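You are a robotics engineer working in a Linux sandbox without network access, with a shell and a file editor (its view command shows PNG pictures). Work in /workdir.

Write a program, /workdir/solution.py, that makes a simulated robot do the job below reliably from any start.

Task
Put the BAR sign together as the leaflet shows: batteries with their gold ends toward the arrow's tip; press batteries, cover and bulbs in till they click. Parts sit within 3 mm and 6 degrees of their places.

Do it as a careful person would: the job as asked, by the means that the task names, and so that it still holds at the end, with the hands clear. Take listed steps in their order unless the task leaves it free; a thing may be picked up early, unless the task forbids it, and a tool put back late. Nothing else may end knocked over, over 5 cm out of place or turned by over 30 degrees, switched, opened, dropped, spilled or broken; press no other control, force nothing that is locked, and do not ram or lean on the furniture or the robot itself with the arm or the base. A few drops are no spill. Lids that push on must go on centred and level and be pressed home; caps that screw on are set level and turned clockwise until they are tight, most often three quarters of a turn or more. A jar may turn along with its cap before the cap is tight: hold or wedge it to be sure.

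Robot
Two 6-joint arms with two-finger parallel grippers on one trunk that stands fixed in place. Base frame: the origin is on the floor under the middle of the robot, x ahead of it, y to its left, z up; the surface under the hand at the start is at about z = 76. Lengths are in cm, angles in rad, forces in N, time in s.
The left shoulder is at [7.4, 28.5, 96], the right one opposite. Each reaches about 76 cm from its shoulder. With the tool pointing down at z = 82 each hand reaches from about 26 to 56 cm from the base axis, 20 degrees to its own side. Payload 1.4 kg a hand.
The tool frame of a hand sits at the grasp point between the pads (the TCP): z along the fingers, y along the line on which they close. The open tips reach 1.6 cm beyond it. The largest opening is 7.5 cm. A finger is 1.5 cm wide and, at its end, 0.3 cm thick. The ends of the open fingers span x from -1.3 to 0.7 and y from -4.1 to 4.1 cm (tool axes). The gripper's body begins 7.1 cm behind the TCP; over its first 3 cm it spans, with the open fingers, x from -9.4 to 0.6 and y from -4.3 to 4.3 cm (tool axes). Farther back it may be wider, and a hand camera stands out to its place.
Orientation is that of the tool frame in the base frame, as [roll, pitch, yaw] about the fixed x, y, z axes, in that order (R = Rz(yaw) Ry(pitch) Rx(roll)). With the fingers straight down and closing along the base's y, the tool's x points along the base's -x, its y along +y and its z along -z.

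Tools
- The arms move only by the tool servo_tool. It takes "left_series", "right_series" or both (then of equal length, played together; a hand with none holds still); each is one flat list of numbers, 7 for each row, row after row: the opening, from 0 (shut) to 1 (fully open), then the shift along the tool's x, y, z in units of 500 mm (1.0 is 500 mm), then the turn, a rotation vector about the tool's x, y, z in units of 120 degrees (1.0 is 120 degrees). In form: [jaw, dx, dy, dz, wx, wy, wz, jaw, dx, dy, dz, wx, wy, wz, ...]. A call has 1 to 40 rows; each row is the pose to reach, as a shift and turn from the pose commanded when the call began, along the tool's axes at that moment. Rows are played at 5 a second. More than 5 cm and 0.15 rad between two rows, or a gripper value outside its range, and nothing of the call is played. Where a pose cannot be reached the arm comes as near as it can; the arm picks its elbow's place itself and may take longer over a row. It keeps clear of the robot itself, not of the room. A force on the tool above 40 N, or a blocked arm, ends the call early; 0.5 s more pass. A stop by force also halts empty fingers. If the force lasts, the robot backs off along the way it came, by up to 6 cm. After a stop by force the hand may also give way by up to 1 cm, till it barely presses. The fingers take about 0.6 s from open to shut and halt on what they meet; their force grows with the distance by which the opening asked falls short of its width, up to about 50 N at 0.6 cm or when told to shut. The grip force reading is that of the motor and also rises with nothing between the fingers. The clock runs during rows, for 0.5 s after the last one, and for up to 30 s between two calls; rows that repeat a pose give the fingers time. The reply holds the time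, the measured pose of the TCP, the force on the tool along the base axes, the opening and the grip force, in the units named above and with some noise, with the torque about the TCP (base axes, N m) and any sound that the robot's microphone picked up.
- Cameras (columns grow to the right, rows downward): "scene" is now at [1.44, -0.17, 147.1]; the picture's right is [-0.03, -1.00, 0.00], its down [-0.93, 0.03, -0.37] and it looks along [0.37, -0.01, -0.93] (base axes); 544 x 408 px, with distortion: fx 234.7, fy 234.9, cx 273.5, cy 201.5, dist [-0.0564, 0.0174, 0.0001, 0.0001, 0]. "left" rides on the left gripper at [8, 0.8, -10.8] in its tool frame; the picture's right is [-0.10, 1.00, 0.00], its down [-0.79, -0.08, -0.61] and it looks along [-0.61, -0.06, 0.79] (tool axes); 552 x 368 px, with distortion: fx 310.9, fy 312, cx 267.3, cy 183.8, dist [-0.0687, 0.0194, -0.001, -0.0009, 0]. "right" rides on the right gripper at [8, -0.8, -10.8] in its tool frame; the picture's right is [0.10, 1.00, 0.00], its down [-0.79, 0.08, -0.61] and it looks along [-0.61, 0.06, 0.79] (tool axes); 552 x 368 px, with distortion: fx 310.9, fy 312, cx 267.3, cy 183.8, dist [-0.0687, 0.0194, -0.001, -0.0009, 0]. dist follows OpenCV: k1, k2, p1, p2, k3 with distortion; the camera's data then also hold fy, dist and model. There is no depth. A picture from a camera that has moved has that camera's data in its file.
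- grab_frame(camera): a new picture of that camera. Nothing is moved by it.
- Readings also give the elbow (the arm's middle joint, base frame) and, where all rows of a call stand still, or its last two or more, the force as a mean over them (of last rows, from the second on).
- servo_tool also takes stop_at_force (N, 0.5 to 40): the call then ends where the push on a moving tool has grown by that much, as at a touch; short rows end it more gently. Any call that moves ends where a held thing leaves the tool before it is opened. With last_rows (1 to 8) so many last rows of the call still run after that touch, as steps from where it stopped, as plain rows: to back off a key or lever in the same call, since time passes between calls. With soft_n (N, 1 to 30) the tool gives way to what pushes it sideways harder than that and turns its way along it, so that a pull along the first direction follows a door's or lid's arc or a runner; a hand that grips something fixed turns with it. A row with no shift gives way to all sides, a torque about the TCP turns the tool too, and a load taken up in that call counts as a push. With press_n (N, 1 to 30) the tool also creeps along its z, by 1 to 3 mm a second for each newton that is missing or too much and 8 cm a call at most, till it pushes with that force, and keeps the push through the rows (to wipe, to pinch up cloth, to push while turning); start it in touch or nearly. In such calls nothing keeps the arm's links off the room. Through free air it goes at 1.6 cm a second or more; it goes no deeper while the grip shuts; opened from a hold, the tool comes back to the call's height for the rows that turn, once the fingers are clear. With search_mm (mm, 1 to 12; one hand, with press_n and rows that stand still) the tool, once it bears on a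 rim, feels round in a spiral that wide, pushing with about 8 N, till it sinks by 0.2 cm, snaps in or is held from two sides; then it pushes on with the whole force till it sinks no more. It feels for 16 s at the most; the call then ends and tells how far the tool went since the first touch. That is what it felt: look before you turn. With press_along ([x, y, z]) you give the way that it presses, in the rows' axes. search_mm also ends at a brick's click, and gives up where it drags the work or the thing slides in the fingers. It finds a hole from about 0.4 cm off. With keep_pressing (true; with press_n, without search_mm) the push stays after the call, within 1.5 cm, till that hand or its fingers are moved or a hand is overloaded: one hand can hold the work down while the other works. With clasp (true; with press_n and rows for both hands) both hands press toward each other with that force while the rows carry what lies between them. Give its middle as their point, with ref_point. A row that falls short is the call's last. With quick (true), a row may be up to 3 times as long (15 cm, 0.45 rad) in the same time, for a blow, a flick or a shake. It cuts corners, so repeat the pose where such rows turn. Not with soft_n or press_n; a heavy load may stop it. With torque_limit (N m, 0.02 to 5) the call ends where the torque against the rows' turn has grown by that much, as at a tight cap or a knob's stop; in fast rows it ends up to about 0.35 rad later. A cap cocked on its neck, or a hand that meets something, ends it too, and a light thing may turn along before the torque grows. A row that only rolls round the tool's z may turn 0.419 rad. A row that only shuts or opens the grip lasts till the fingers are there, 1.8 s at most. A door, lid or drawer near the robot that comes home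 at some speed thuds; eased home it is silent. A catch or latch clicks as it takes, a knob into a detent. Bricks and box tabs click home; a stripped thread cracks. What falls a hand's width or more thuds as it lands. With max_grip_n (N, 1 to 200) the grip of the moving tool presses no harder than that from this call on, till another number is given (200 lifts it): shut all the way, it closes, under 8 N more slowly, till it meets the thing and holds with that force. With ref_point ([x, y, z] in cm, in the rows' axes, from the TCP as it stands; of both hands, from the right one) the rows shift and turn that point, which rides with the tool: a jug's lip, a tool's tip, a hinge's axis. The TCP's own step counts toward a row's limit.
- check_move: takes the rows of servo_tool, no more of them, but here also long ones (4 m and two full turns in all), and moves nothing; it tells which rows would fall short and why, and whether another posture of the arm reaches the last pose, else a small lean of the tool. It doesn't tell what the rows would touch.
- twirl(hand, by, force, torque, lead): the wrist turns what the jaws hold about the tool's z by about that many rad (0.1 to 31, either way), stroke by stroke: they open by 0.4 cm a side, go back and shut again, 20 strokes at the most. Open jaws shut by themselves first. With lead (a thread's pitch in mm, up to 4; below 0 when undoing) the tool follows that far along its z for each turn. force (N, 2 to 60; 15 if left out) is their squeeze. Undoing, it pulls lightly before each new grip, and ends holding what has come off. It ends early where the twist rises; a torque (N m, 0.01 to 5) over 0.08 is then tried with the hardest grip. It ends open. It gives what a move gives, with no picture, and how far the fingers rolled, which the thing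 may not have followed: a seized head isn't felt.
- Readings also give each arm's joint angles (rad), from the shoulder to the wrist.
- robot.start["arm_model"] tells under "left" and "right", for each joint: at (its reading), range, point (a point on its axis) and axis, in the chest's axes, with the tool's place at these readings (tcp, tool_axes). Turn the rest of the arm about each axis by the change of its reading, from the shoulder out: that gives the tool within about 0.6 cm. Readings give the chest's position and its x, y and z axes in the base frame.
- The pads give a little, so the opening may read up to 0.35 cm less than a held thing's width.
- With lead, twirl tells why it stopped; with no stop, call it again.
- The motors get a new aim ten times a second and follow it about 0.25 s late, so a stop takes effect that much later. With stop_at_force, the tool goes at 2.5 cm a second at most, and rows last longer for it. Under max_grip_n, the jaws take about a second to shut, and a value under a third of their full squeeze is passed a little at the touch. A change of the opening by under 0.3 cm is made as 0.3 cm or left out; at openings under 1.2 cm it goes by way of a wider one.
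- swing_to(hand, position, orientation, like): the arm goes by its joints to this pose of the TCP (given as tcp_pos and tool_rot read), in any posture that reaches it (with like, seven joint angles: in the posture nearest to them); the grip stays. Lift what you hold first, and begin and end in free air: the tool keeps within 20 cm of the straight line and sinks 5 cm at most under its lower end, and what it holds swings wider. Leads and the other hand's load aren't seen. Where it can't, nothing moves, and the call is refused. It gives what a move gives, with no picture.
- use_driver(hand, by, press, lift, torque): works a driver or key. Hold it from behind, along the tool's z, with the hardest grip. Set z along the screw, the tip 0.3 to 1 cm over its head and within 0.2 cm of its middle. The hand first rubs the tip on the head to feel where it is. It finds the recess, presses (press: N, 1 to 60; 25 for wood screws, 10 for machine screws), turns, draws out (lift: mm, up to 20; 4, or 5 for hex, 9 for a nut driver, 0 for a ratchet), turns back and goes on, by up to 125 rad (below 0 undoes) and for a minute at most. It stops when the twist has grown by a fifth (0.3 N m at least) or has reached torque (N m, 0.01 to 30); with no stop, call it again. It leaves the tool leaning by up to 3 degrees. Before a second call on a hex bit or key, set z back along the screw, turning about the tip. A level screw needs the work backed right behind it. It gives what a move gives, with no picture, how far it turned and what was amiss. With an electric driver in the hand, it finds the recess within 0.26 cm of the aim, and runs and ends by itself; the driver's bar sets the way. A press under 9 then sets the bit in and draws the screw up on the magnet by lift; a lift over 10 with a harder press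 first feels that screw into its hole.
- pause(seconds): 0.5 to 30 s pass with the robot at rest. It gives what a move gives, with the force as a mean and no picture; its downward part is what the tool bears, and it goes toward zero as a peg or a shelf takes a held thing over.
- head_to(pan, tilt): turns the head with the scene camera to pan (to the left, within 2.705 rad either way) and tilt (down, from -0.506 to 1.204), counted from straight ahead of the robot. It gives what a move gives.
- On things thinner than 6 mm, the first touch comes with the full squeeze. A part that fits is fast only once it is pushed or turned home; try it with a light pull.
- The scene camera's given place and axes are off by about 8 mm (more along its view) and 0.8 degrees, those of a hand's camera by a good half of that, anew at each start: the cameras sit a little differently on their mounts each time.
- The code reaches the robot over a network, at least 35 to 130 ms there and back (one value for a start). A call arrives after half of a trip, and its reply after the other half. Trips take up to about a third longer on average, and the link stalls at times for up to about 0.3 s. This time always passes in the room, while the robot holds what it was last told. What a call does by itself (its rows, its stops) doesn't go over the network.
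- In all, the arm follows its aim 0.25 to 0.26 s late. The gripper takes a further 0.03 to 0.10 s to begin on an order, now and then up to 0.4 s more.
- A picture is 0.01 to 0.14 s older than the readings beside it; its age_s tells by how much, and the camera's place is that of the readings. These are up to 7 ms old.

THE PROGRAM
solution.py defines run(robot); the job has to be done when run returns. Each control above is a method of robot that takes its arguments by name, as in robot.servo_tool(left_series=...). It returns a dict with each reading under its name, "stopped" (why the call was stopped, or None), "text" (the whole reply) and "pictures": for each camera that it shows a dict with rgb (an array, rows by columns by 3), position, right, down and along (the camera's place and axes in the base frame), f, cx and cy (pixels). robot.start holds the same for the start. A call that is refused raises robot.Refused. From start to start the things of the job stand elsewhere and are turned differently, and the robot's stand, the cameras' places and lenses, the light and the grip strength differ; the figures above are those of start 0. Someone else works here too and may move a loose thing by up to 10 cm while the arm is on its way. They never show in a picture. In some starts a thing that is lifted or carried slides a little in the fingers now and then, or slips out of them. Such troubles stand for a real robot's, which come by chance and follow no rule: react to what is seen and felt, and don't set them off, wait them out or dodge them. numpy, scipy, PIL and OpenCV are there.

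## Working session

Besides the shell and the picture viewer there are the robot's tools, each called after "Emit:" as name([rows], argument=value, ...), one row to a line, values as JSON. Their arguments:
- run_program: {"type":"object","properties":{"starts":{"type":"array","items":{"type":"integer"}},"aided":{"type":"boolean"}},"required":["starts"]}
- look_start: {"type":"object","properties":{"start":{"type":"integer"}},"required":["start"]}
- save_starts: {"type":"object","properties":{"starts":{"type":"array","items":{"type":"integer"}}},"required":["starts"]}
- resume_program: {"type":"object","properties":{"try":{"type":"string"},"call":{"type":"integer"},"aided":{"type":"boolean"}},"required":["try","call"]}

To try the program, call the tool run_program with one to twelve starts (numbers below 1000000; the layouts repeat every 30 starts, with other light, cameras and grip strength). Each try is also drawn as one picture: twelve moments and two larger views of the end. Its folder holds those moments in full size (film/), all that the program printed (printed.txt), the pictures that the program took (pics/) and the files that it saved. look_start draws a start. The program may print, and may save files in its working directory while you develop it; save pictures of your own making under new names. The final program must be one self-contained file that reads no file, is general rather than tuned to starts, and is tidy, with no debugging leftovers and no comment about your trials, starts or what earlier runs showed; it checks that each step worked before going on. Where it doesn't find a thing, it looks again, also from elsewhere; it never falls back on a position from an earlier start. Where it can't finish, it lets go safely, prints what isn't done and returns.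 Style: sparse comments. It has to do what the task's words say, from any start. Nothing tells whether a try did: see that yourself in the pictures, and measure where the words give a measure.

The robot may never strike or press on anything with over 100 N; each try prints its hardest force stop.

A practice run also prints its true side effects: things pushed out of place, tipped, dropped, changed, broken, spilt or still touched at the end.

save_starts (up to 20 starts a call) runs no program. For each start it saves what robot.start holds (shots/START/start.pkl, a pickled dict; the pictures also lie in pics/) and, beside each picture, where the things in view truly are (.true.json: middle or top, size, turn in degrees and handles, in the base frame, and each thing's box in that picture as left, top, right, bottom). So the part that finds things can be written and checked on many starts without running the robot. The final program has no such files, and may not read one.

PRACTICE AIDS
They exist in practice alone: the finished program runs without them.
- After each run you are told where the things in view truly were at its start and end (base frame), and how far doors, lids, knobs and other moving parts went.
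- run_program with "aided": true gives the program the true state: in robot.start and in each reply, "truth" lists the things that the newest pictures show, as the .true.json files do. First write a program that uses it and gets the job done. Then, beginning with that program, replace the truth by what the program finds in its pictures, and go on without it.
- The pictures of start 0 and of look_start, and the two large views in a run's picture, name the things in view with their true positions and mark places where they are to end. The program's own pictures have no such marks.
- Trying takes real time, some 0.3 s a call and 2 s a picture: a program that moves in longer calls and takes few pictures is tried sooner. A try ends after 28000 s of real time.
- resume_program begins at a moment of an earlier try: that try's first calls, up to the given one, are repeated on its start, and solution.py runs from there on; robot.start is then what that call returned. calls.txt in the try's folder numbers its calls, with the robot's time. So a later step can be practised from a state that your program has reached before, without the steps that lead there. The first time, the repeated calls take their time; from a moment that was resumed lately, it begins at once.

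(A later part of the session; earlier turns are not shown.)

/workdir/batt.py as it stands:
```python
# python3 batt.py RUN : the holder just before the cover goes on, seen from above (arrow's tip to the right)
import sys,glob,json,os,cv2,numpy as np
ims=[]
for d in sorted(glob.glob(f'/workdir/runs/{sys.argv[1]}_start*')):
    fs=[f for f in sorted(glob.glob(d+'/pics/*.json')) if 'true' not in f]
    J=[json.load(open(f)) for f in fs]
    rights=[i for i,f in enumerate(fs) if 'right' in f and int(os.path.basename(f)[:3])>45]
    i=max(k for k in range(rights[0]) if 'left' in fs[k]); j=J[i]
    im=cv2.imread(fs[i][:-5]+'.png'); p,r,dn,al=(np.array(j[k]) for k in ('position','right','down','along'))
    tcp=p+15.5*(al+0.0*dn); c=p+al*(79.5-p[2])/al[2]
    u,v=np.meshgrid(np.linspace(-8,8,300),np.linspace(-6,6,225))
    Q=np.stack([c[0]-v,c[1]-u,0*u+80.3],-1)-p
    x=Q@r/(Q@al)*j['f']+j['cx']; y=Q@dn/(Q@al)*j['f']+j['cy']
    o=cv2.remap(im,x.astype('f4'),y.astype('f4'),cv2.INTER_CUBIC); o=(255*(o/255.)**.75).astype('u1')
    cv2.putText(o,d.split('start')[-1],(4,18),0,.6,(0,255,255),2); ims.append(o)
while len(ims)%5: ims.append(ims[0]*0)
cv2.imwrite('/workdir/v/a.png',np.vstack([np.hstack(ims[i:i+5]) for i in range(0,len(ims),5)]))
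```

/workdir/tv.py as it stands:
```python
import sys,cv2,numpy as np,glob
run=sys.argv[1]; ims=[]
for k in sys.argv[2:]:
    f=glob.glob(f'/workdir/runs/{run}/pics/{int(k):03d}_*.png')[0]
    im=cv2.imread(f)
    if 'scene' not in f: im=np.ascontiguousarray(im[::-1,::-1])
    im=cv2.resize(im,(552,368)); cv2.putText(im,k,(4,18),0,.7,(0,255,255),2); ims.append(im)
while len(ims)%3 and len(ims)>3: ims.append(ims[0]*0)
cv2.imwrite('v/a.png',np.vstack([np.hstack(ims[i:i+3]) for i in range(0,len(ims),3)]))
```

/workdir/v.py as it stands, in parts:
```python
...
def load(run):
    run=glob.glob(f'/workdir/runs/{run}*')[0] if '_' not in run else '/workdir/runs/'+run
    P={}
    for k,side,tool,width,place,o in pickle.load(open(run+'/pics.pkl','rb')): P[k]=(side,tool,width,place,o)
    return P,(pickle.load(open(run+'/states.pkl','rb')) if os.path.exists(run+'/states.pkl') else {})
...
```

View /workdir/v/a.png

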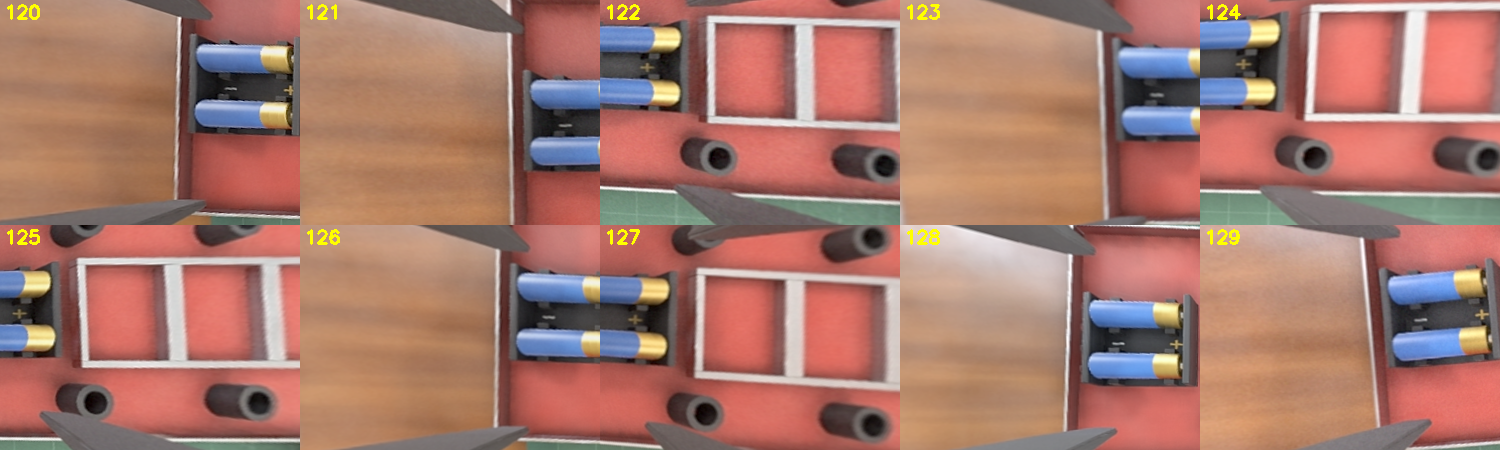

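Emit:
run_program(starts=[100,101,102,103,104,105,106,107,108,109])

```text
start 100: the program ran to its end; ended at 966 s after 526 calls; force stops 0; side effects: none; picture: runs/061_start100/film.png
truly, at the start (base frame, cm): cream letter tile middle [60.8, -29.1, 78.2], turned 36.0 degrees; yellow letter tile middle [66.1, -17.3, 78.2], turned 74.0 degrees; teal letter tile middle [61.8, -36.5, 78.2], turned 95.0 degrees; yellow globe bulb middle [48.9, -16.5, 79.9], turned -90.0 degrees; yellow globe bulb middle [54.7, -16.5, 79.9], turned -90.0 degrees; white globe bulb middle [48.9, -28.5, 79.9], turned -90.0 degrees; white globe bulb middle [54.7, -28.5, 79.9], turned -90.0 degrees; yellow globe bulb middle [54.7, -22.5, 79.9], turned -90.0 degrees; yellow globe bulb middle [54.7, -34.5, 79.9], turned -90.0 degrees; white globe bulb middle [48.9, -34.5, 79.9], turned -90.0 degrees; yellow globe bulb middle [48.9, -22.5, 79.9], turned -90.0 degrees; battery middle [40.6, 13.4, 76.7], turned -39.0 degrees; battery middle [41.9, 37.9, 76.7], turned -158.0 degrees; battery cover middle [70.2, -26.3, 78.2], turned -110.0 degrees; blunt pencil middle [47.5, -60.1, 76.4], turned -91.0 degrees; blunt pencil middle [49.7, -60.1, 76.4], turned -90.0 degrees
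truly, at the end (base frame, cm): cream letter tile middle [61.0, 25.9, 80.0], turned -90.0 degrees; yellow letter tile middle [61.0, 20.5, 80.0], turned -90.0 degrees; teal letter tile middle [61.0, 15.1, 80.0], turned -90.0 degrees; yellow globe bulb middle [66.0, 28.6, 81.2], turned -46.0 degrees; yellow globe bulb middle [55.0, 10.5, 81.2], turned -45.0 degrees; white globe bulb middle [66.0, 20.1, 81.2], turned -15.0 degrees; white globe bulb middle [56.0, 20.1, 81.2], turned -16.0 degrees; yellow globe bulb middle [67.0, 10.5, 81.2], turned -13.0 degrees; yellow globe bulb middle [56.0, 28.6, 81.2], turned -16.0 degrees; white globe bulb middle [61.0, 9.9, 81.2], turned -16.0 degrees; yellow globe bulb middle [61.0, 5.1, 81.2], turned -46.0 degrees; battery cover middle [61.0, 33.4, 80.1], turned -90.0 degrees; teal t-shirt middle [34.1, 73.9, 79.1], its own corners (two of the hem, then the upper outer ends) [[30.9, 72.8, 76.9], [33.5, 72.1, 76.1], [39.9, 65.3, 76.1], [31.4, 83.9, 76.2]], the middle of its top edge [38.5, 75.6, 76.2], 21% lying open; blunt pencil middle [47.5, -60.1, 76.4], turned -91.0 degrees; blunt pencil middle [49.7, -60.1, 76.4], turned -90.0 degrees; top right desk drawer middle [35.5, -52.0, 59.5], slid to 0.0 (shut 0.0, open 29.7)
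truly, parts that move: coin tube rack slides from 0 (shut) to 40 (open) mm: -0 at the start, -0 to -0 on the way, -0 at the end; coin sorter crank turns from 0 (shut) to 360 (open) degrees: -0 at the start, -0 to -0 on the way, -0 at the end; top right desk drawer slides from 0 (shut) to 297 (open) mm: 0 at the start, 0 to 0 on the way, 0 at the end
The sign is assembled.

start 101: the program ran to its end; ended at 1123 s after 618 calls; force stops 0; side effects: none; picture: runs/061_start101/film.png
truly, at the start (base frame, cm): cream letter tile middle [60.6, -32.2, 78.2], turned -66.0 degrees; yellow letter tile middle [70.8, -17.4, 78.2], turned -7.0 degrees; teal letter tile middle [62.6, -40.3, 77.9], turned -20.0 degrees; yellow globe bulb middle [48.9, -16.5, 79.9], turned -90.0 degrees; yellow globe bulb middle [54.7, -16.5, 79.9], turned -90.0 degrees; white globe bulb middle [48.9, -28.5, 79.9], turned -90.0 degrees; white globe bulb middle [54.7, -28.5, 79.9], turned -90.0 degrees; yellow globe bulb middle [54.7, -22.5, 79.9], turned -90.0 degrees; yellow globe bulb middle [54.7, -34.5, 79.9], turned -90.0 degrees; white globe bulb middle [48.9, -34.5, 79.9], turned -90.0 degrees; yellow globe bulb middle [48.9, -22.5, 79.9], turned -90.0 degrees; battery middle [41.8, 23.4, 76.7], turned -139.0 degrees; battery middle [40.6, 28.1, 76.7], turned 50.0 degrees; battery cover middle [69.9, -26.8, 78.2], turned -17.0 degrees; blunt pencil middle [47.5, -60.1, 76.4], turned -91.0 degrees; blunt pencil middle [49.7, -60.1, 76.4], turned -90.0 degrees
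truly, at the end (base frame, cm): cream letter tile middle [61.0, 25.9, 80.0], turned -90.0 degrees; yellow letter tile middle [60.9, 20.5, 80.0], turned -90.0 degrees; teal letter tile middle [60.9, 15.1, 80.0], turned -90.0 degrees; yellow globe bulb middle [67.0, 10.5, 81.2], turned -59.0 degrees; yellow globe bulb middle [61.0, 5.1, 81.2], turned -90.0 degrees; white globe bulb middle [66.0, 20.1, 81.2], turned 1.0 degrees; white globe bulb middle [56.0, 20.1, 81.2], turned 16.0 degrees; yellow globe bulb middle [55.0, 10.5, 81.2], turned -45.0 degrees; yellow globe bulb middle [56.0, 28.6, 81.2], turned -29.0 degrees; white globe bulb middle [61.0, 9.9, 81.2], turned -15.0 degrees; yellow globe bulb middle [66.0, 28.6, 81.2], turned -14.0 degrees; battery cover middle [61.0, 33.4, 80.1], turned 90.0 degrees; teal t-shirt middle [34.1, 73.9, 79.1], its own corners (two of the hem, then the upper outer ends) [[30.9, 72.8, 76.9], [33.5, 72.2, 76.1], [39.9, 65.3, 76.1], [31.4, 83.9, 76.2]], the middle of its top edge [38.4, 75.6, 76.2], 21% lying open; blunt pencil middle [47.5, -60.1, 76.4], turned -91.0 degrees; blunt pencil middle [49.7, -60.1, 76.4], turned -90.0 degrees; top right desk drawer middle [35.5, -52.0, 59.5], slid to 0.0 (shut 0.0, open 29.7)
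truly, parts that move: coin tube rack slides from 0 (shut) to 40 (open) mm: -0 at the start, -0 to -0 on the way, -0 at the end; coin sorter crank turns from 0 (shut) to 360 (open) degrees: -0 at the start, -0 to -0 on the way, -0 at the end; top right desk drawer slides from 0 (shut) to 297 (open) mm: 0 at the start, 0 to 0 on the way, 0 at the end
The sign is assembled.

start 102: the program ran to its end; ended at 985 s after 529 calls; force stops 0; side effects: none; picture: runs/061_start102/film.png
truly, at the start (base frame, cm): cream letter tile middle [61.4, -16.0, 78.2], turned -128.0 degrees; yellow letter tile middle [71.8, -15.3, 78.2], turned 160.0 degrees; teal letter tile middle [64.8, -38.9, 78.2], turned 3.0 degrees; yellow globe bulb middle [48.9, -16.5, 79.9], turned -90.0 degrees; yellow globe bulb middle [54.7, -16.5, 79.9], turned -90.0 degrees; white globe bulb middle [48.9, -28.5, 79.9], turned -90.0 degrees; white globe bulb middle [54.7, -28.5, 79.9], turned -90.0 degrees; yellow globe bulb middle [54.7, -22.5, 79.9], turned -90.0 degrees; yellow globe bulb middle [54.7, -34.5, 79.9], turned -90.0 degrees; white globe bulb middle [48.9, -34.5, 79.9], turned -90.0 degrees; yellow globe bulb middle [48.9, -22.5, 79.9], turned -90.0 degrees; battery middle [46.3, 20.7, 77.9], turned 68.0 degrees; battery middle [41.0, 34.9, 76.7], turned -175.0 degrees; battery cover middle [73.7, -35.5, 78.2], turned -102.0 degrees; blunt pencil middle [47.5, -60.1, 76.4], turned -91.0 degrees; blunt pencil middle [49.7, -60.1, 76.4], turned -90.0 degrees
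truly, at the end (base frame, cm): cream letter tile middle [61.0, 26.1, 80.0], turned -90.0 degrees; yellow letter tile middle [61.0, 20.7, 80.0], turned -90.0 degrees; teal letter tile middle [61.0, 15.3, 80.0], turned -90.0 degrees; yellow globe bulb middle [67.1, 10.7, 81.2], turned -44.0 degrees; yellow globe bulb middle [61.1, 5.3, 81.2], turned -74.0 degrees; white globe bulb middle [66.0, 20.3, 81.2], turned -12.0 degrees; white globe bulb middle [56.0, 20.2, 81.2], turned -30.0 degrees; yellow globe bulb middle [55.1, 10.6, 81.2], turned 2.0 degrees; yellow globe bulb middle [56.0, 28.7, 81.2], turned 1.0 degrees; white globe bulb middle [61.1, 10.1, 81.2], turned -28.0 degrees; yellow globe bulb middle [66.0, 28.8, 81.2], turned -14.0 degrees; battery cover middle [61.0, 33.6, 80.1], turned -90.0 degrees; teal t-shirt middle [34.1, 73.9, 79.1], its own corners (two of the hem, then the upper outer ends) [[30.9, 72.8, 76.9], [33.5, 72.1, 76.1], [39.9, 65.3, 76.1], [31.4, 83.9, 76.2]], the middle of its top edge [38.5, 75.6, 76.2], 21% lying open; blunt pencil middle [47.5, -60.1, 76.4], turned -91.0 degrees; blunt pencil middle [49.7, -60.1, 76.4], turned -90.0 degrees; top right desk drawer middle [35.5, -52.0, 59.5], slid to 0.0 (shut 0.0, open 29.7)
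truly, parts that move: coin tube rack slides from 0 (shut) to 40 (open) mm: -0 at the start, -0 to -0 on the way, -0 at the end; coin sorter crank turns from 0 (shut) to 360 (open) degrees: -0 at the start, -0 to -0 on the way, -0 at the end; top right desk drawer slides from 0 (shut) to 297 (open) mm: 0 at the start, 0 to 0 on the way, 0 at the end
The sign is assembled.

start 103: the program ran to its end; ended at 857 s after 501 calls; force stops 0; side effects: none; picture: runs/061_start103/film.png
truly, at the start (base frame, cm): cream letter tile middle [58.8, -19.8, 78.2], turned 132.0 degrees; yellow letter tile middle [67.2, -31.0, 78.2], turned -88.0 degrees; teal letter tile middle [46.0, -44.9, 77.9], turned 90.0 degrees; yellow globe bulb middle [43.9, -21.5, 79.9], turned -90.0 degrees; yellow globe bulb middle [49.7, -21.5, 79.9], turned -90.0 degrees; white globe bulb middle [43.9, -33.5, 79.9], turned -90.0 degrees; white globe bulb middle [49.7, -33.5, 79.9], turned -90.0 degrees; yellow globe bulb middle [49.7, -27.5, 79.9], turned -90.0 degrees; yellow globe bulb middle [49.7, -39.5, 79.9], turned -90.0 degrees; white globe bulb middle [43.9, -39.5, 79.9], turned -90.0 degrees; yellow globe bulb middle [43.9, -27.5, 79.9], turned -90.0 degrees; battery middle [41.9, 12.0, 77.9], turned -108.0 degrees; battery middle [37.9, 28.1, 76.7], turned -129.0 degrees; battery cover middle [65.0, -41.2, 78.2], turned -6.0 degrees; blunt pencil middle [42.5, -65.1, 76.4], turned -91.0 degrees; blunt pencil middle [44.7, -65.1, 76.4], turned -90.0 degrees
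truly, at the end (base frame, cm): cream letter tile middle [55.9, 20.8, 80.0], turned -90.0 degrees; yellow letter tile middle [55.9, 15.4, 80.0], turned -90.0 degrees; teal letter tile middle [55.9, 10.0, 80.0], turned -90.0 degrees; yellow globe bulb middle [61.9, 5.4, 81.2], turned -31.0 degrees; yellow globe bulb middle [55.9, 0.0, 81.2], turned -74.0 degrees; white globe bulb middle [60.9, 15.0, 81.2], turned -28.0 degrees; white globe bulb middle [50.9, 15.0, 81.2], turned -30.0 degrees; yellow globe bulb middle [49.9, 5.4, 81.2], turned -72.0 degrees; yellow globe bulb middle [50.9, 23.5, 81.2], turned -42.0 degrees; white globe bulb middle [55.9, 4.8, 81.2], turned 1.0 degrees; yellow globe bulb middle [60.9, 23.5, 81.2], turned 2.0 degrees; battery cover middle [55.9, 28.3, 80.1], turned 90.0 degrees; teal t-shirt middle [29.1, 68.9, 79.1], its own corners (two of the hem, then the upper outer ends) [[25.9, 67.8, 76.9], [28.5, 67.1, 76.1], [34.9, 60.3, 76.1], [26.4, 78.9, 76.2]], the middle of its top edge [33.5, 70.6, 76.2], 21% lying open; blunt pencil middle [42.5, -65.1, 76.4], turned -91.0 degrees; blunt pencil middle [44.7, -65.1, 76.4], turned -90.0 degrees; folded booklet middle [51.0, 58.0, 76.1], turned 5.0 degrees
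truly, parts that move: coin tube rack slides from 0 (shut) to 40 (open) mm: -0 at the start, -0 to -0 on the way, -0 at the end; coin sorter crank turns from 0 (shut) to 360 (open) degrees: -0 at the start, -0 to -0 on the way, -0 at the end
Trying again: the tile A is not where it was.
The sign is assembled.

start 104: the program ran to its end; ended at 1480 s after 906 calls; force stops 0; side effects: none; picture: runs/061_start104/film.png
truly, at the start (base frame, cm): cream letter tile middle [60.8, -34.2, 78.2], turned 110.0 degrees; yellow letter tile middle [60.5, -24.7, 78.2], turned 66.0 degrees; teal letter tile middle [55.8, -50.1, 77.9], turned -101.0 degrees; yellow globe bulb middle [48.9, -26.5, 79.9], turned -90.0 degrees; yellow globe bulb middle [54.7, -26.5, 79.9], turned -90.0 degrees; white globe bulb middle [48.9, -38.5, 79.9], turned -90.0 degrees; white globe bulb middle [54.7, -38.5, 79.9], turned -90.0 degrees; yellow globe bulb middle [54.7, -32.5, 79.9], turned -90.0 degrees; yellow globe bulb middle [54.7, -44.5, 79.9], turned -90.0 degrees; white globe bulb middle [48.9, -44.5, 79.9], turned -90.0 degrees; yellow globe bulb middle [48.9, -32.5, 79.9], turned -90.0 degrees; battery middle [42.7, 8.6, 76.7], turned -146.0 degrees; battery middle [43.0, 15.4, 76.7], turned 47.0 degrees; battery cover middle [71.3, -42.0, 78.2], turned -90.0 degrees; blunt pencil middle [47.5, -70.1, 76.4], turned -91.0 degrees; arrow sign middle [61.0, 9.9, 78.8], turned -90.0 degrees
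truly, at the end (base frame, cm): cream letter tile middle [61.0, 15.9, 80.0], turned -90.0 degrees; yellow letter tile middle [61.0, 10.5, 80.0], turned -90.0 degrees; teal letter tile middle [61.0, 5.1, 80.0], turned -90.0 degrees; yellow globe bulb middle [66.0, 18.6, 81.2], turned 61.0 degrees; yellow globe bulb middle [55.0, 0.5, 81.2], turned -44.0 degrees; white globe bulb middle [66.0, 10.1, 81.2], turned 0.0 degrees; white globe bulb middle [56.0, 10.1, 81.2], turned -1.0 degrees; yellow globe bulb middle [56.0, 18.6, 81.2], turned -15.0 degrees; yellow globe bulb middle [67.0, 0.5, 81.2], turned 16.0 degrees; white globe bulb middle [61.0, -0.1, 81.2], turned -30.0 degrees; yellow globe bulb middle [61.0, -4.9, 81.2], turned -45.0 degrees; battery cover middle [61.0, 23.4, 80.1], turned -90.0 degrees; teal t-shirt middle [34.1, 63.9, 79.1], its own corners (two of the hem, then the upper outer ends) [[30.9, 62.8, 76.9], [33.5, 62.1, 76.1], [39.9, 55.3, 76.1], [31.4, 73.9, 76.2]], the middle of its top edge [38.5, 65.6, 76.2], 21% lying open; blunt pencil middle [47.5, -70.1, 76.4], turned -91.0 degrees; folded booklet middle [56.0, 53.0, 76.1], turned 5.0 degrees; blunt pencil middle [49.7, -70.1, 76.4], turned -90.0 degrees
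truly, parts that move: coin tube rack slides from 0 (shut) to 40 (open) mm: -0 at the start, -0 to -0 on the way, -0 at the end; coin sorter crank turns from 0 (shut) to 360 (open) degrees: -0 at the start, -0 to -0 on the way, -0 at the end; top right desk drawer slides from 0 (shut) to 297 (open) mm: 0 at the start, 0 to 0 on the way, 0 at the end
Trying again: the right arm was stopped.
Trying again: the tile R does not go in.
Trying again: the left arm was stopped.
Trying again: the tile R does not go in.
The sign is assembled.

start 105: the program ran to its end; ended at 1101 s after 641 calls; force stops 0; side effects: none; picture: runs/061_start105/film.png
truly, at the start (base frame, cm): cream letter tile middle [61.5, -14.0, 78.2], turned 154.0 degrees; yellow letter tile middle [71.2, -19.6, 78.2], turned 128.0 degrees; teal letter tile middle [62.6, -34.0, 78.2], turned -78.0 degrees; yellow globe bulb middle [48.9, -16.5, 79.9], turned -90.0 degrees; yellow globe bulb middle [54.7, -16.5, 79.9], turned -90.0 degrees; white globe bulb middle [48.9, -28.5, 79.9], turned -90.0 degrees; white globe bulb middle [54.7, -28.5, 79.9], turned -90.0 degrees; yellow globe bulb middle [54.7, -22.5, 79.9], turned -90.0 degrees; yellow globe bulb middle [54.7, -34.5, 79.9], turned -90.0 degrees; white globe bulb middle [48.9, -34.5, 79.9], turned -90.0 degrees; yellow globe bulb middle [48.9, -22.5, 79.9], turned -90.0 degrees; battery middle [46.1, 16.0, 77.9], turned -172.0 degrees; battery middle [40.4, 25.4, 76.7], turned 94.0 degrees; battery cover middle [71.8, -34.0, 78.2], turned -122.0 degrees; blunt pencil middle [47.5, -60.1, 76.4], turned -91.0 degrees; blunt pencil middle [49.7, -60.1, 76.4], turned -90.0 degrees
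truly, at the end (base frame, cm): cream letter tile middle [60.9, 25.8, 80.0], turned -90.0 degrees; yellow letter tile middle [60.9, 20.4, 80.0], turned -90.0 degrees; teal letter tile middle [60.9, 15.0, 80.0], turned -90.0 degrees; yellow globe bulb middle [66.9, 10.4, 81.2], turned -45.0 degrees; yellow globe bulb middle [61.0, 5.0, 81.2], turned -76.0 degrees; white globe bulb middle [65.9, 20.0, 81.2], turned -29.0 degrees; white globe bulb middle [55.9, 19.9, 81.2], turned -45.0 degrees; yellow globe bulb middle [54.9, 10.3, 81.2], turned -73.0 degrees; yellow globe bulb middle [55.8, 28.4, 81.2], turned -46.0 degrees; white globe bulb middle [60.9, 9.8, 81.2], turned -14.0 degrees; yellow globe bulb middle [65.8, 28.5, 81.2], turned -15.0 degrees; battery cover middle [60.8, 33.3, 80.1], turned -90.0 degrees; teal t-shirt middle [34.1, 73.9, 79.1], its own corners (two of the hem, then the upper outer ends) [[30.9, 72.8, 76.9], [33.5, 72.2, 76.1], [39.9, 65.3, 76.1], [31.4, 83.9, 76.2]], the middle of its top edge [38.4, 75.6, 76.2], 21% lying open; blunt pencil middle [47.5, -60.1, 76.4], turned -91.0 degrees; blunt pencil middle [49.7, -60.1, 76.4], turned -90.0 degrees; top right desk drawer middle [35.5, -52.0, 59.5], slid to 0.0 (shut 0.0, open 29.7)
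truly, parts that move: coin tube rack slides from 0 (shut) to 40 (open) mm: -0 at the start, -0 to -0 on the way, -0 at the end; coin sorter crank turns from 0 (shut) to 360 (open) degrees: -0 at the start, -0 to -0 on the way, -0 at the end; top right desk drawer slides from 0 (shut) to 297 (open) mm: 0 at the start, 0 to 0 on the way, 0 at the end
Trying again: the yellow bulb does not go in.
The sign is assembled.

start 106: the program ran to its end; ended at 915 s after 499 calls; force stops 0; side effects: none; picture: runs/061_start106/film.png
truly, at the start (base frame, cm): cream letter tile middle [63.0, -22.8, 78.2], turned -90.0 degrees; yellow letter tile middle [64.6, -13.8, 78.2], turned -126.0 degrees; teal letter tile middle [62.4, -31.4, 78.2], turned -124.0 degrees; yellow globe bulb middle [48.9, -16.5, 79.9], turned -90.0 degrees; yellow globe bulb middle [54.7, -16.5, 79.9], turned -90.0 degrees; white globe bulb middle [48.9, -28.5, 79.9], turned -90.0 degrees; white globe bulb middle [54.7, -28.5, 79.9], turned -90.0 degrees; yellow globe bulb middle [54.7, -22.5, 79.9], turned -90.0 degrees; yellow globe bulb middle [54.7, -34.5, 79.9], turned -90.0 degrees; white globe bulb middle [48.9, -34.5, 79.9], turned -90.0 degrees; yellow globe bulb middle [48.9, -22.5, 79.9], turned -90.0 degrees; battery middle [38.9, 24.3, 76.7], turned 162.0 degrees; battery middle [41.3, 30.3, 76.7], turned -100.0 degrees; battery cover middle [74.2, -36.8, 78.1], turned -178.0 degrees; blunt pencil middle [47.5, -60.1, 76.4], turned -91.0 degrees; blunt pencil middle [49.7, -60.1, 76.4], turned -90.0 degrees
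truly, at the end (base frame, cm): cream letter tile middle [60.9, 25.9, 80.0], turned -90.0 degrees; yellow letter tile middle [60.9, 20.5, 80.0], turned -90.0 degrees; teal letter tile middle [60.9, 15.1, 80.0], turned -90.0 degrees; yellow globe bulb middle [67.0, 10.5, 81.2], turned -60.0 degrees; yellow globe bulb middle [61.0, 5.1, 81.2], turned -89.0 degrees; white globe bulb middle [66.0, 20.1, 81.2], turned -14.0 degrees; white globe bulb middle [56.0, 20.1, 81.2], turned -44.0 degrees; yellow globe bulb middle [55.0, 10.5, 81.2], turned -59.0 degrees; yellow globe bulb middle [56.0, 28.6, 81.2], turned -28.0 degrees; white globe bulb middle [61.0, 9.9, 81.2], turned -14.0 degrees; yellow globe bulb middle [66.0, 28.6, 81.2], turned -15.0 degrees; battery cover middle [61.0, 33.4, 80.1], turned -90.0 degrees; teal t-shirt middle [34.1, 73.9, 79.1], its own corners (two of the hem, then the upper outer ends) [[30.9, 72.8, 76.9], [33.5, 72.2, 76.1], [39.9, 65.3, 76.1], [31.4, 83.9, 76.2]], the middle of its top edge [38.4, 75.6, 76.2], 21% lying open; blunt pencil middle [47.5, -60.1, 76.4], turned -91.0 degrees; blunt pencil middle [49.7, -60.1, 76.4], turned -90.0 degrees; top right desk drawer middle [35.5, -52.0, 59.5], slid to 0.0 (shut 0.0, open 29.7)
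truly, parts that move: coin tube rack slides from 0 (shut) to 40 (open) mm: -0 at the start, -0 to -0 on the way, -0 at the end; coin sorter crank turns from 0 (shut) to 360 (open) degrees: -0 at the start, -0 to -0 on the way, -0 at the end; top right desk drawer slides from 0 (shut) to 297 (open) mm: 0 at the start, 0 to 0 on the way, 0 at the end
Trying again: the cover is not where it was.
The sign is assembled.

start 107: the program ran to its end; ended at 889 s after 484 calls; force stops 0; side effects: none; picture: runs/061_start107/film.png
truly, at the start (base frame, cm): cream letter tile middle [56.7, -32.0, 78.2], turned -90.0 degrees; yellow letter tile middle [65.0, -26.1, 78.2], turned -18.0 degrees; teal letter tile middle [57.4, -20.2, 78.2], turned 44.0 degrees; yellow globe bulb middle [43.9, -21.5, 79.9], turned -90.0 degrees; yellow globe bulb middle [49.7, -21.5, 79.9], turned -90.0 degrees; white globe bulb middle [43.9, -33.5, 79.9], turned -90.0 degrees; white globe bulb middle [49.7, -33.5, 79.9], turned -90.0 degrees; yellow globe bulb middle [49.7, -27.5, 79.9], turned -90.0 degrees; yellow globe bulb middle [49.7, -39.5, 79.9], turned -90.0 degrees; white globe bulb middle [43.9, -39.5, 79.9], turned -90.0 degrees; yellow globe bulb middle [43.9, -27.5, 79.9], turned -90.0 degrees; battery middle [37.2, 17.0, 76.7], turned -13.0 degrees; battery middle [34.4, 19.9, 76.7], turned -29.0 degrees; battery cover middle [63.3, -43.4, 78.2], turned -98.0 degrees; blunt pencil middle [42.5, -65.1, 76.4], turned -91.0 degrees; blunt pencil middle [44.7, -65.1, 76.4], turned -90.0 degrees
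truly, at the end (base frame, cm): cream letter tile middle [55.9, 21.0, 80.0], turned -90.0 degrees; yellow letter tile middle [55.9, 15.5, 80.0], turned -90.0 degrees; teal letter tile middle [56.0, 10.2, 80.0], turned -90.0 degrees; yellow globe bulb middle [62.0, 5.5, 81.2], turned -44.0 degrees; yellow globe bulb middle [56.0, 0.1, 81.2], turned -73.0 degrees; white globe bulb middle [61.0, 15.1, 81.2], turned -12.0 degrees; white globe bulb middle [51.0, 15.1, 81.2], turned -44.0 degrees; yellow globe bulb middle [50.0, 5.5, 81.2], turned -44.0 degrees; yellow globe bulb middle [51.0, 23.6, 81.2], turned -44.0 degrees; white globe bulb middle [56.0, 4.9, 81.2], turned 2.0 degrees; yellow globe bulb middle [61.0, 23.6, 81.2], turned 1.0 degrees; battery cover middle [55.9, 28.4, 80.1], turned -90.0 degrees; teal t-shirt middle [29.1, 68.9, 79.1], its own corners (two of the hem, then the upper outer ends) [[25.9, 67.8, 76.9], [28.5, 67.1, 76.1], [34.9, 60.3, 76.1], [26.4, 78.9, 76.2]], the middle of its top edge [33.5, 70.6, 76.2], 21% lying open; blunt pencil middle [42.5, -65.1, 76.4], turned -91.0 degrees; blunt pencil middle [44.7, -65.1, 76.4], turned -90.0 degrees; folded booklet middle [51.0, 58.0, 76.1], turned 5.0 degrees
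truly, parts that move: coin tube rack slides from 0 (shut) to 40 (open) mm: -0 at the start, -0 to -0 on the way, -0 at the end; coin sorter crank turns from 0 (shut) to 360 (open) degrees: -0 at the start, -0 to -0 on the way, -0 at the end
Trying again: the cover is not where it was.
The sign is assembled.

start 108: the program ran to its end; ended at 1035 s after 549 calls; force stops 0; side effects: none; picture: runs/061_start108/film.png
truly, at the start (base frame, cm): cream letter tile middle [62.1, -37.7, 78.2], turned -129.0 degrees; yellow letter tile middle [69.6, -18.8, 78.2], turned -175.0 degrees; teal letter tile middle [60.7, -19.5, 78.2], turned 144.0 degrees; yellow globe bulb middle [48.9, -16.5, 79.9], turned -90.0 degrees; yellow globe bulb middle [54.7, -16.5, 79.9], turned -90.0 degrees; white globe bulb middle [48.9, -28.5, 79.9], turned -90.0 degrees; white globe bulb middle [54.7, -28.5, 79.9], turned -90.0 degrees; yellow globe bulb middle [54.7, -22.5, 79.9], turned -90.0 degrees; yellow globe bulb middle [54.7, -34.5, 79.9], turned -90.0 degrees; white globe bulb middle [48.9, -34.5, 79.9], turned -90.0 degrees; yellow globe bulb middle [48.9, -22.5, 79.9], turned -90.0 degrees; battery middle [37.4, 36.7, 76.7], turned 61.0 degrees; battery cover middle [76.2, -33.4, 78.1], turned -59.0 degrees; blunt pencil middle [47.5, -60.1, 76.4], turned -91.0 degrees; blunt pencil middle [49.7, -60.1, 76.4], turned -90.0 degrees; green project board middle [60.5, -0.5, 77.5], turned -90.0 degrees
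truly, at the end (base frame, cm): cream letter tile middle [60.9, 25.9, 80.0], turned -90.0 degrees; yellow letter tile middle [60.9, 20.5, 80.0], turned -90.0 degrees; teal letter tile middle [60.9, 15.1, 80.0], turned -90.0 degrees; yellow globe bulb middle [67.0, 10.5, 81.2], turned -45.0 degrees; yellow globe bulb middle [61.0, 5.1, 81.2], turned -74.0 degrees; white globe bulb middle [65.9, 20.1, 81.2], turned -14.0 degrees; white globe bulb middle [55.9, 20.1, 81.2], turned 15.0 degrees; yellow globe bulb middle [55.0, 10.5, 81.2], turned -44.0 degrees; yellow globe bulb middle [55.9, 28.6, 81.2], turned -14.0 degrees; white globe bulb middle [61.0, 9.9, 81.2], turned 1.0 degrees; yellow globe bulb middle [65.9, 28.6, 81.2], turned -13.0 degrees; battery cover middle [60.9, 33.4, 80.1], turned 90.0 degrees; teal t-shirt middle [34.1, 73.9, 79.1], its own corners (two of the hem, then the upper outer ends) [[30.9, 72.8, 76.9], [33.5, 72.2, 76.1], [39.9, 65.3, 76.1], [31.4, 83.9, 76.2]], the middle of its top edge [38.4, 75.6, 76.2], 21% lying open; blunt pencil middle [47.5, -60.1, 76.4], turned -91.0 degrees; blunt pencil middle [49.7, -60.1, 76.4], turned -90.0 degrees; top right desk drawer middle [35.5, -52.0, 59.5], slid to 0.0 (shut 0.0, open 29.7)
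truly, parts that move: coin tube rack slides from 0 (shut) to 40 (open) mm: -0 at the start, -0 to -0 on the way, 0 at the end; coin sorter crank turns from 0 (shut) to 360 (open) degrees: -0 at the start, -0 to -0 on the way, -0 at the end; top right desk drawer slides from 0 (shut) to 297 (open) mm: 0 at the start, 0 to 0 on the way, 0 at the end
Trying again: the tile B is not where it was.
The sign is assembled.

start 109: the program ran to its end; ended at 1075 s after 550 calls; force stops 0; side effects: none; picture: runs/061_start109/film.png
truly, at the start (base frame, cm): cream letter tile middle [61.6, -22.5, 78.2], turned 66.0 degrees; yellow letter tile middle [71.0, -17.3, 78.2], turned -19.0 degrees; teal letter tile middle [61.7, -35.0, 78.2], turned -90.0 degrees; yellow globe bulb middle [48.9, -16.5, 79.9], turned -90.0 degrees; yellow globe bulb middle [54.7, -16.5, 79.9], turned -90.0 degrees; white globe bulb middle [48.9, -28.5, 79.9], turned -90.0 degrees; white globe bulb middle [54.7, -28.5, 79.9], turned -90.0 degrees; yellow globe bulb middle [54.7, -22.5, 79.9], turned -90.0 degrees; yellow globe bulb middle [54.7, -34.5, 79.9], turned -90.0 degrees; white globe bulb middle [48.9, -34.5, 79.9], turned -90.0 degrees; yellow globe bulb middle [48.9, -22.5, 79.9], turned -90.0 degrees; battery middle [42.3, 15.7, 76.7], turned -44.0 degrees; battery middle [41.9, 27.8, 76.7], turned -45.0 degrees; battery cover middle [74.5, -32.9, 78.2], turned 95.0 degrees; blunt pencil middle [47.5, -60.1, 76.4], turned -91.0 degrees; blunt pencil middle [49.7, -60.1, 76.4], turned -90.0 degrees
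truly, at the end (base frame, cm): cream letter tile middle [60.8, 25.9, 80.0], turned -90.0 degrees; yellow letter tile middle [60.8, 20.5, 80.0], turned -90.0 degrees; teal letter tile middle [60.8, 15.1, 80.0], turned -90.0 degrees; yellow globe bulb middle [66.8, 10.5, 81.2], turned -47.0 degrees; yellow globe bulb middle [60.8, 5.1, 81.2], turned -90.0 degrees; white globe bulb middle [65.8, 20.1, 81.2], turned 1.0 degrees; white globe bulb middle [55.8, 20.1, 81.2], turned 32.0 degrees; yellow globe bulb middle [54.8, 10.5, 81.2], turned -60.0 degrees; yellow globe bulb middle [55.8, 28.6, 81.2], turned 0.0 degrees; white globe bulb middle [60.8, 9.9, 81.2], turned -60.0 degrees; yellow globe bulb middle [65.8, 28.6, 81.2], turned 45.0 degrees; battery cover middle [60.8, 33.4, 80.1], turned 90.0 degrees; teal t-shirt middle [34.1, 73.9, 79.1], its own corners (two of the hem, then the upper outer ends) [[30.9, 72.8, 76.9], [33.5, 72.1, 76.1], [39.9, 65.3, 76.1], [31.4, 83.9, 76.2]], the middle of its top edge [38.5, 75.6, 76.2], 21% lying open; blunt pencil middle [47.5, -60.1, 76.4], turned -91.0 degrees; blunt pencil middle [49.7, -60.1, 76.4], turned -90.0 degrees; top right desk drawer middle [35.5, -52.0, 59.5], slid to 0.0 (shut 0.0, open 29.7)
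truly, parts that move: coin tube rack slides from 0 (shut) to 40 (open) mm: -0 at the start, -0 to -0 on the way, -0 at the end; coin sorter crank turns from 0 (shut) to 360 (open) degrees: -0 at the start, -0 to -0 on the way, -0 at the end; top right desk drawer slides from 0 (shut) to 297 (open) mm: 0 at the start, 0 to 0 on the way, 0 at the end
Trying again: a finger met something.
Trying again: the white bulb is not where it was.
The sign is assembled.
```

```bash
cd /workdir; cat > plist.py <<'E'
import json,glob,sys,numpy as np
run,a,b=sys.argv[1],int(sys.argv[2]),int(sys.argv[3])
for f in sorted(glob.glob(f'/workdir/runs/{run}/pics/*.json')):
    name=f.split('/')[-1][:-5]
    if 'true' in name: continue
    n=int(name.split('_')[0])
    if a<=n<=b:
        d=json.load(open(f)); p=np.array(d['position'])+13.4*np.array(d['along'])
        print(f"{n}{name.split('_')[1][0]}"+('' if 'scene' in name else '(%.0f,%.0f,%.0f)'%tuple(p)),end=' ')
print()
E
python3 plist.py 061_start104 225 760
```

```text
227r(60,-25,83) 232r(60,-25,83) 234r(34,-7,81) 241r(35,-7,83) 244l(35,-5,82) 249l(35,-5,82) 251l(59,11,85) 253l(60,11,83) 255l(60,11,83) 258l(60,11,81) 264l(60,11,85) 267r(53,-50,84) 276s 278r(51,-48,89) 280r(52,-51,84) 284r(52,-51,83) 287r(36,-3,81) 293r(37,-2,83) 296l(40,-1,82) 301l(40,-1,82) 303l(61,6,85) 305l(61,7,82) 307l(60,6,82) 309l(61,7,82) 311l(60,6,83) 314l(61,6,82) 319l(61,6,84) 321l(61,6,82) 324l(61,6,82) 326l(61,6,82) 328l(61,6,82) 331l(61,6,82) 336l(61,7,84) 338l(61,7,82) 340l(61,6,82) 342l(60,6,82) 344l(61,6,82) 347l(61,6,82) 353l(61,6,85) 355l(61,6,82) 357l(60,6,82) 359l(61,6,82) 361l(61,6,82) 364l(60,6,82) 369l(60,6,84) 371l(61,6,82) 374l(61,6,82) 380l(61,7,85) 382l(60,7,83) 384l(60,7,83) 386l(60,7,83) 388l(60,6,82) 391l(61,6,82) 396l(60,7,84) 398l(61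,7,83) 400l(61,6,83) 402l(61,7,82) 404l(61,7,82) 408l(61,6,82) 413l(60,7,85) 415l(61,7,82) 417l(60,7,82) 419l(60,7,83) 421l(60,6,83) 424l(61,6,82) 430l(40,-5,79) 437l(41,-5,82) 439s 441r(39,-7,88) 444l(39,-4,81) 453s 455r(39,-7,91) 458l(38,-3,81) 462l(38,-3,82) 464l(58,6,85) 466l(59,6,84) 468l(59,5,81) 472l(59,5,80) 477l(58,6,84) 479l(59,6,84) 481l(59,5,81) 483l(58,5,82) 485l(59,5,82) 487l(59,5,81) 490l(59,5,81) 495l(57,6,84) 497l(58,5,82) 500l(58,5,81) 505l(57,6,84) 507l(58,5,82) 511l(58,5,81) 516l(57,5,84) 518l(58,6,82) 521l(58,5,81) 526l(57,6,84) 528l(57,5,82) 531l(58,5,81) 536l(58,6,84) 538l(58,5,82) 541l(58,5,81) 547l(57,6,84) 549l(58,6,82) 552l(58,5,81) 558l(49,-7,80) 564l(49,-7,83) 566s 568r(49,-11,88) 571l(51,-10,84) 575l(51,-9,83) 577l(60,6,85) 579l(60,6,82) 582l(60,6,81) 587l(60,6,85) 591r(48,-39,91) 593r(49,-39,85) 597r(49,-39,85) 599r(35,-19,81) 605r(35,-19,84) 608l(35,-17,82) 612l(36,-17,82) 615l(65,11,85) 617l(65,11,83) 620l(65,11,82) 627l(65,11,85) 630r(47,-44,91) 632r(49,-44,85) 636r(49,-44,84) 638r(61,-0,86) 640r(61,-0,84) 643r(61,-0,83) 649r(61,-0,86) 651r(61,-0,84) 654r(61,-0,83) 659r(61,-0,86) 661r(61,-0,84) 663r(61,-0,84) 665r(61,-0,84) 667r(61,-1,84) 670r(61,-0,83) 675r(61,-0,86) 677r(61,-0,84) 680r(61,-0,83) 685r(61,-0,86) 687r(61,-0,84) 690r(61,-0,83) 696r(61,-1,86) 698r(61,-0,84) 700r(61,-0,84) 703r(60,-0,83) 710r(61,-1,86) 712r(53,-38,90) 714r(55,-39,85) 718r(55,-38,84) 720r(35,-7,81) 726r(35,-7,84) 730l(35,-6,83) 734l(36,-5,83) 736l(56,11,86) 738l(56,11,84) 741l(56,11,83) 748l(55,11,87) 751r(38,-29,89) 753r(40,-28,83) 757r(40,-28,82) 759r(67,0,85) 
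```

Emit:
save_starts(starts=[101,104,105])

```text
shots/101: start.pkl, pics/000_scene.true.json, pics/000_right.true.json, pics/000_left.true.json
shots/104: start.pkl, pics/000_scene.true.json, pics/000_right.true.json, pics/000_left.true.json
shots/105: start.pkl, pics/000_scene.true.json, pics/000_right.true.json, pics/000_left.true.json
```

```bash
cd /workdir && python3 tv.py 061_start104 267 280 284 293 296 301 303 314 444 458 462 472
```

```text
(no output)
```

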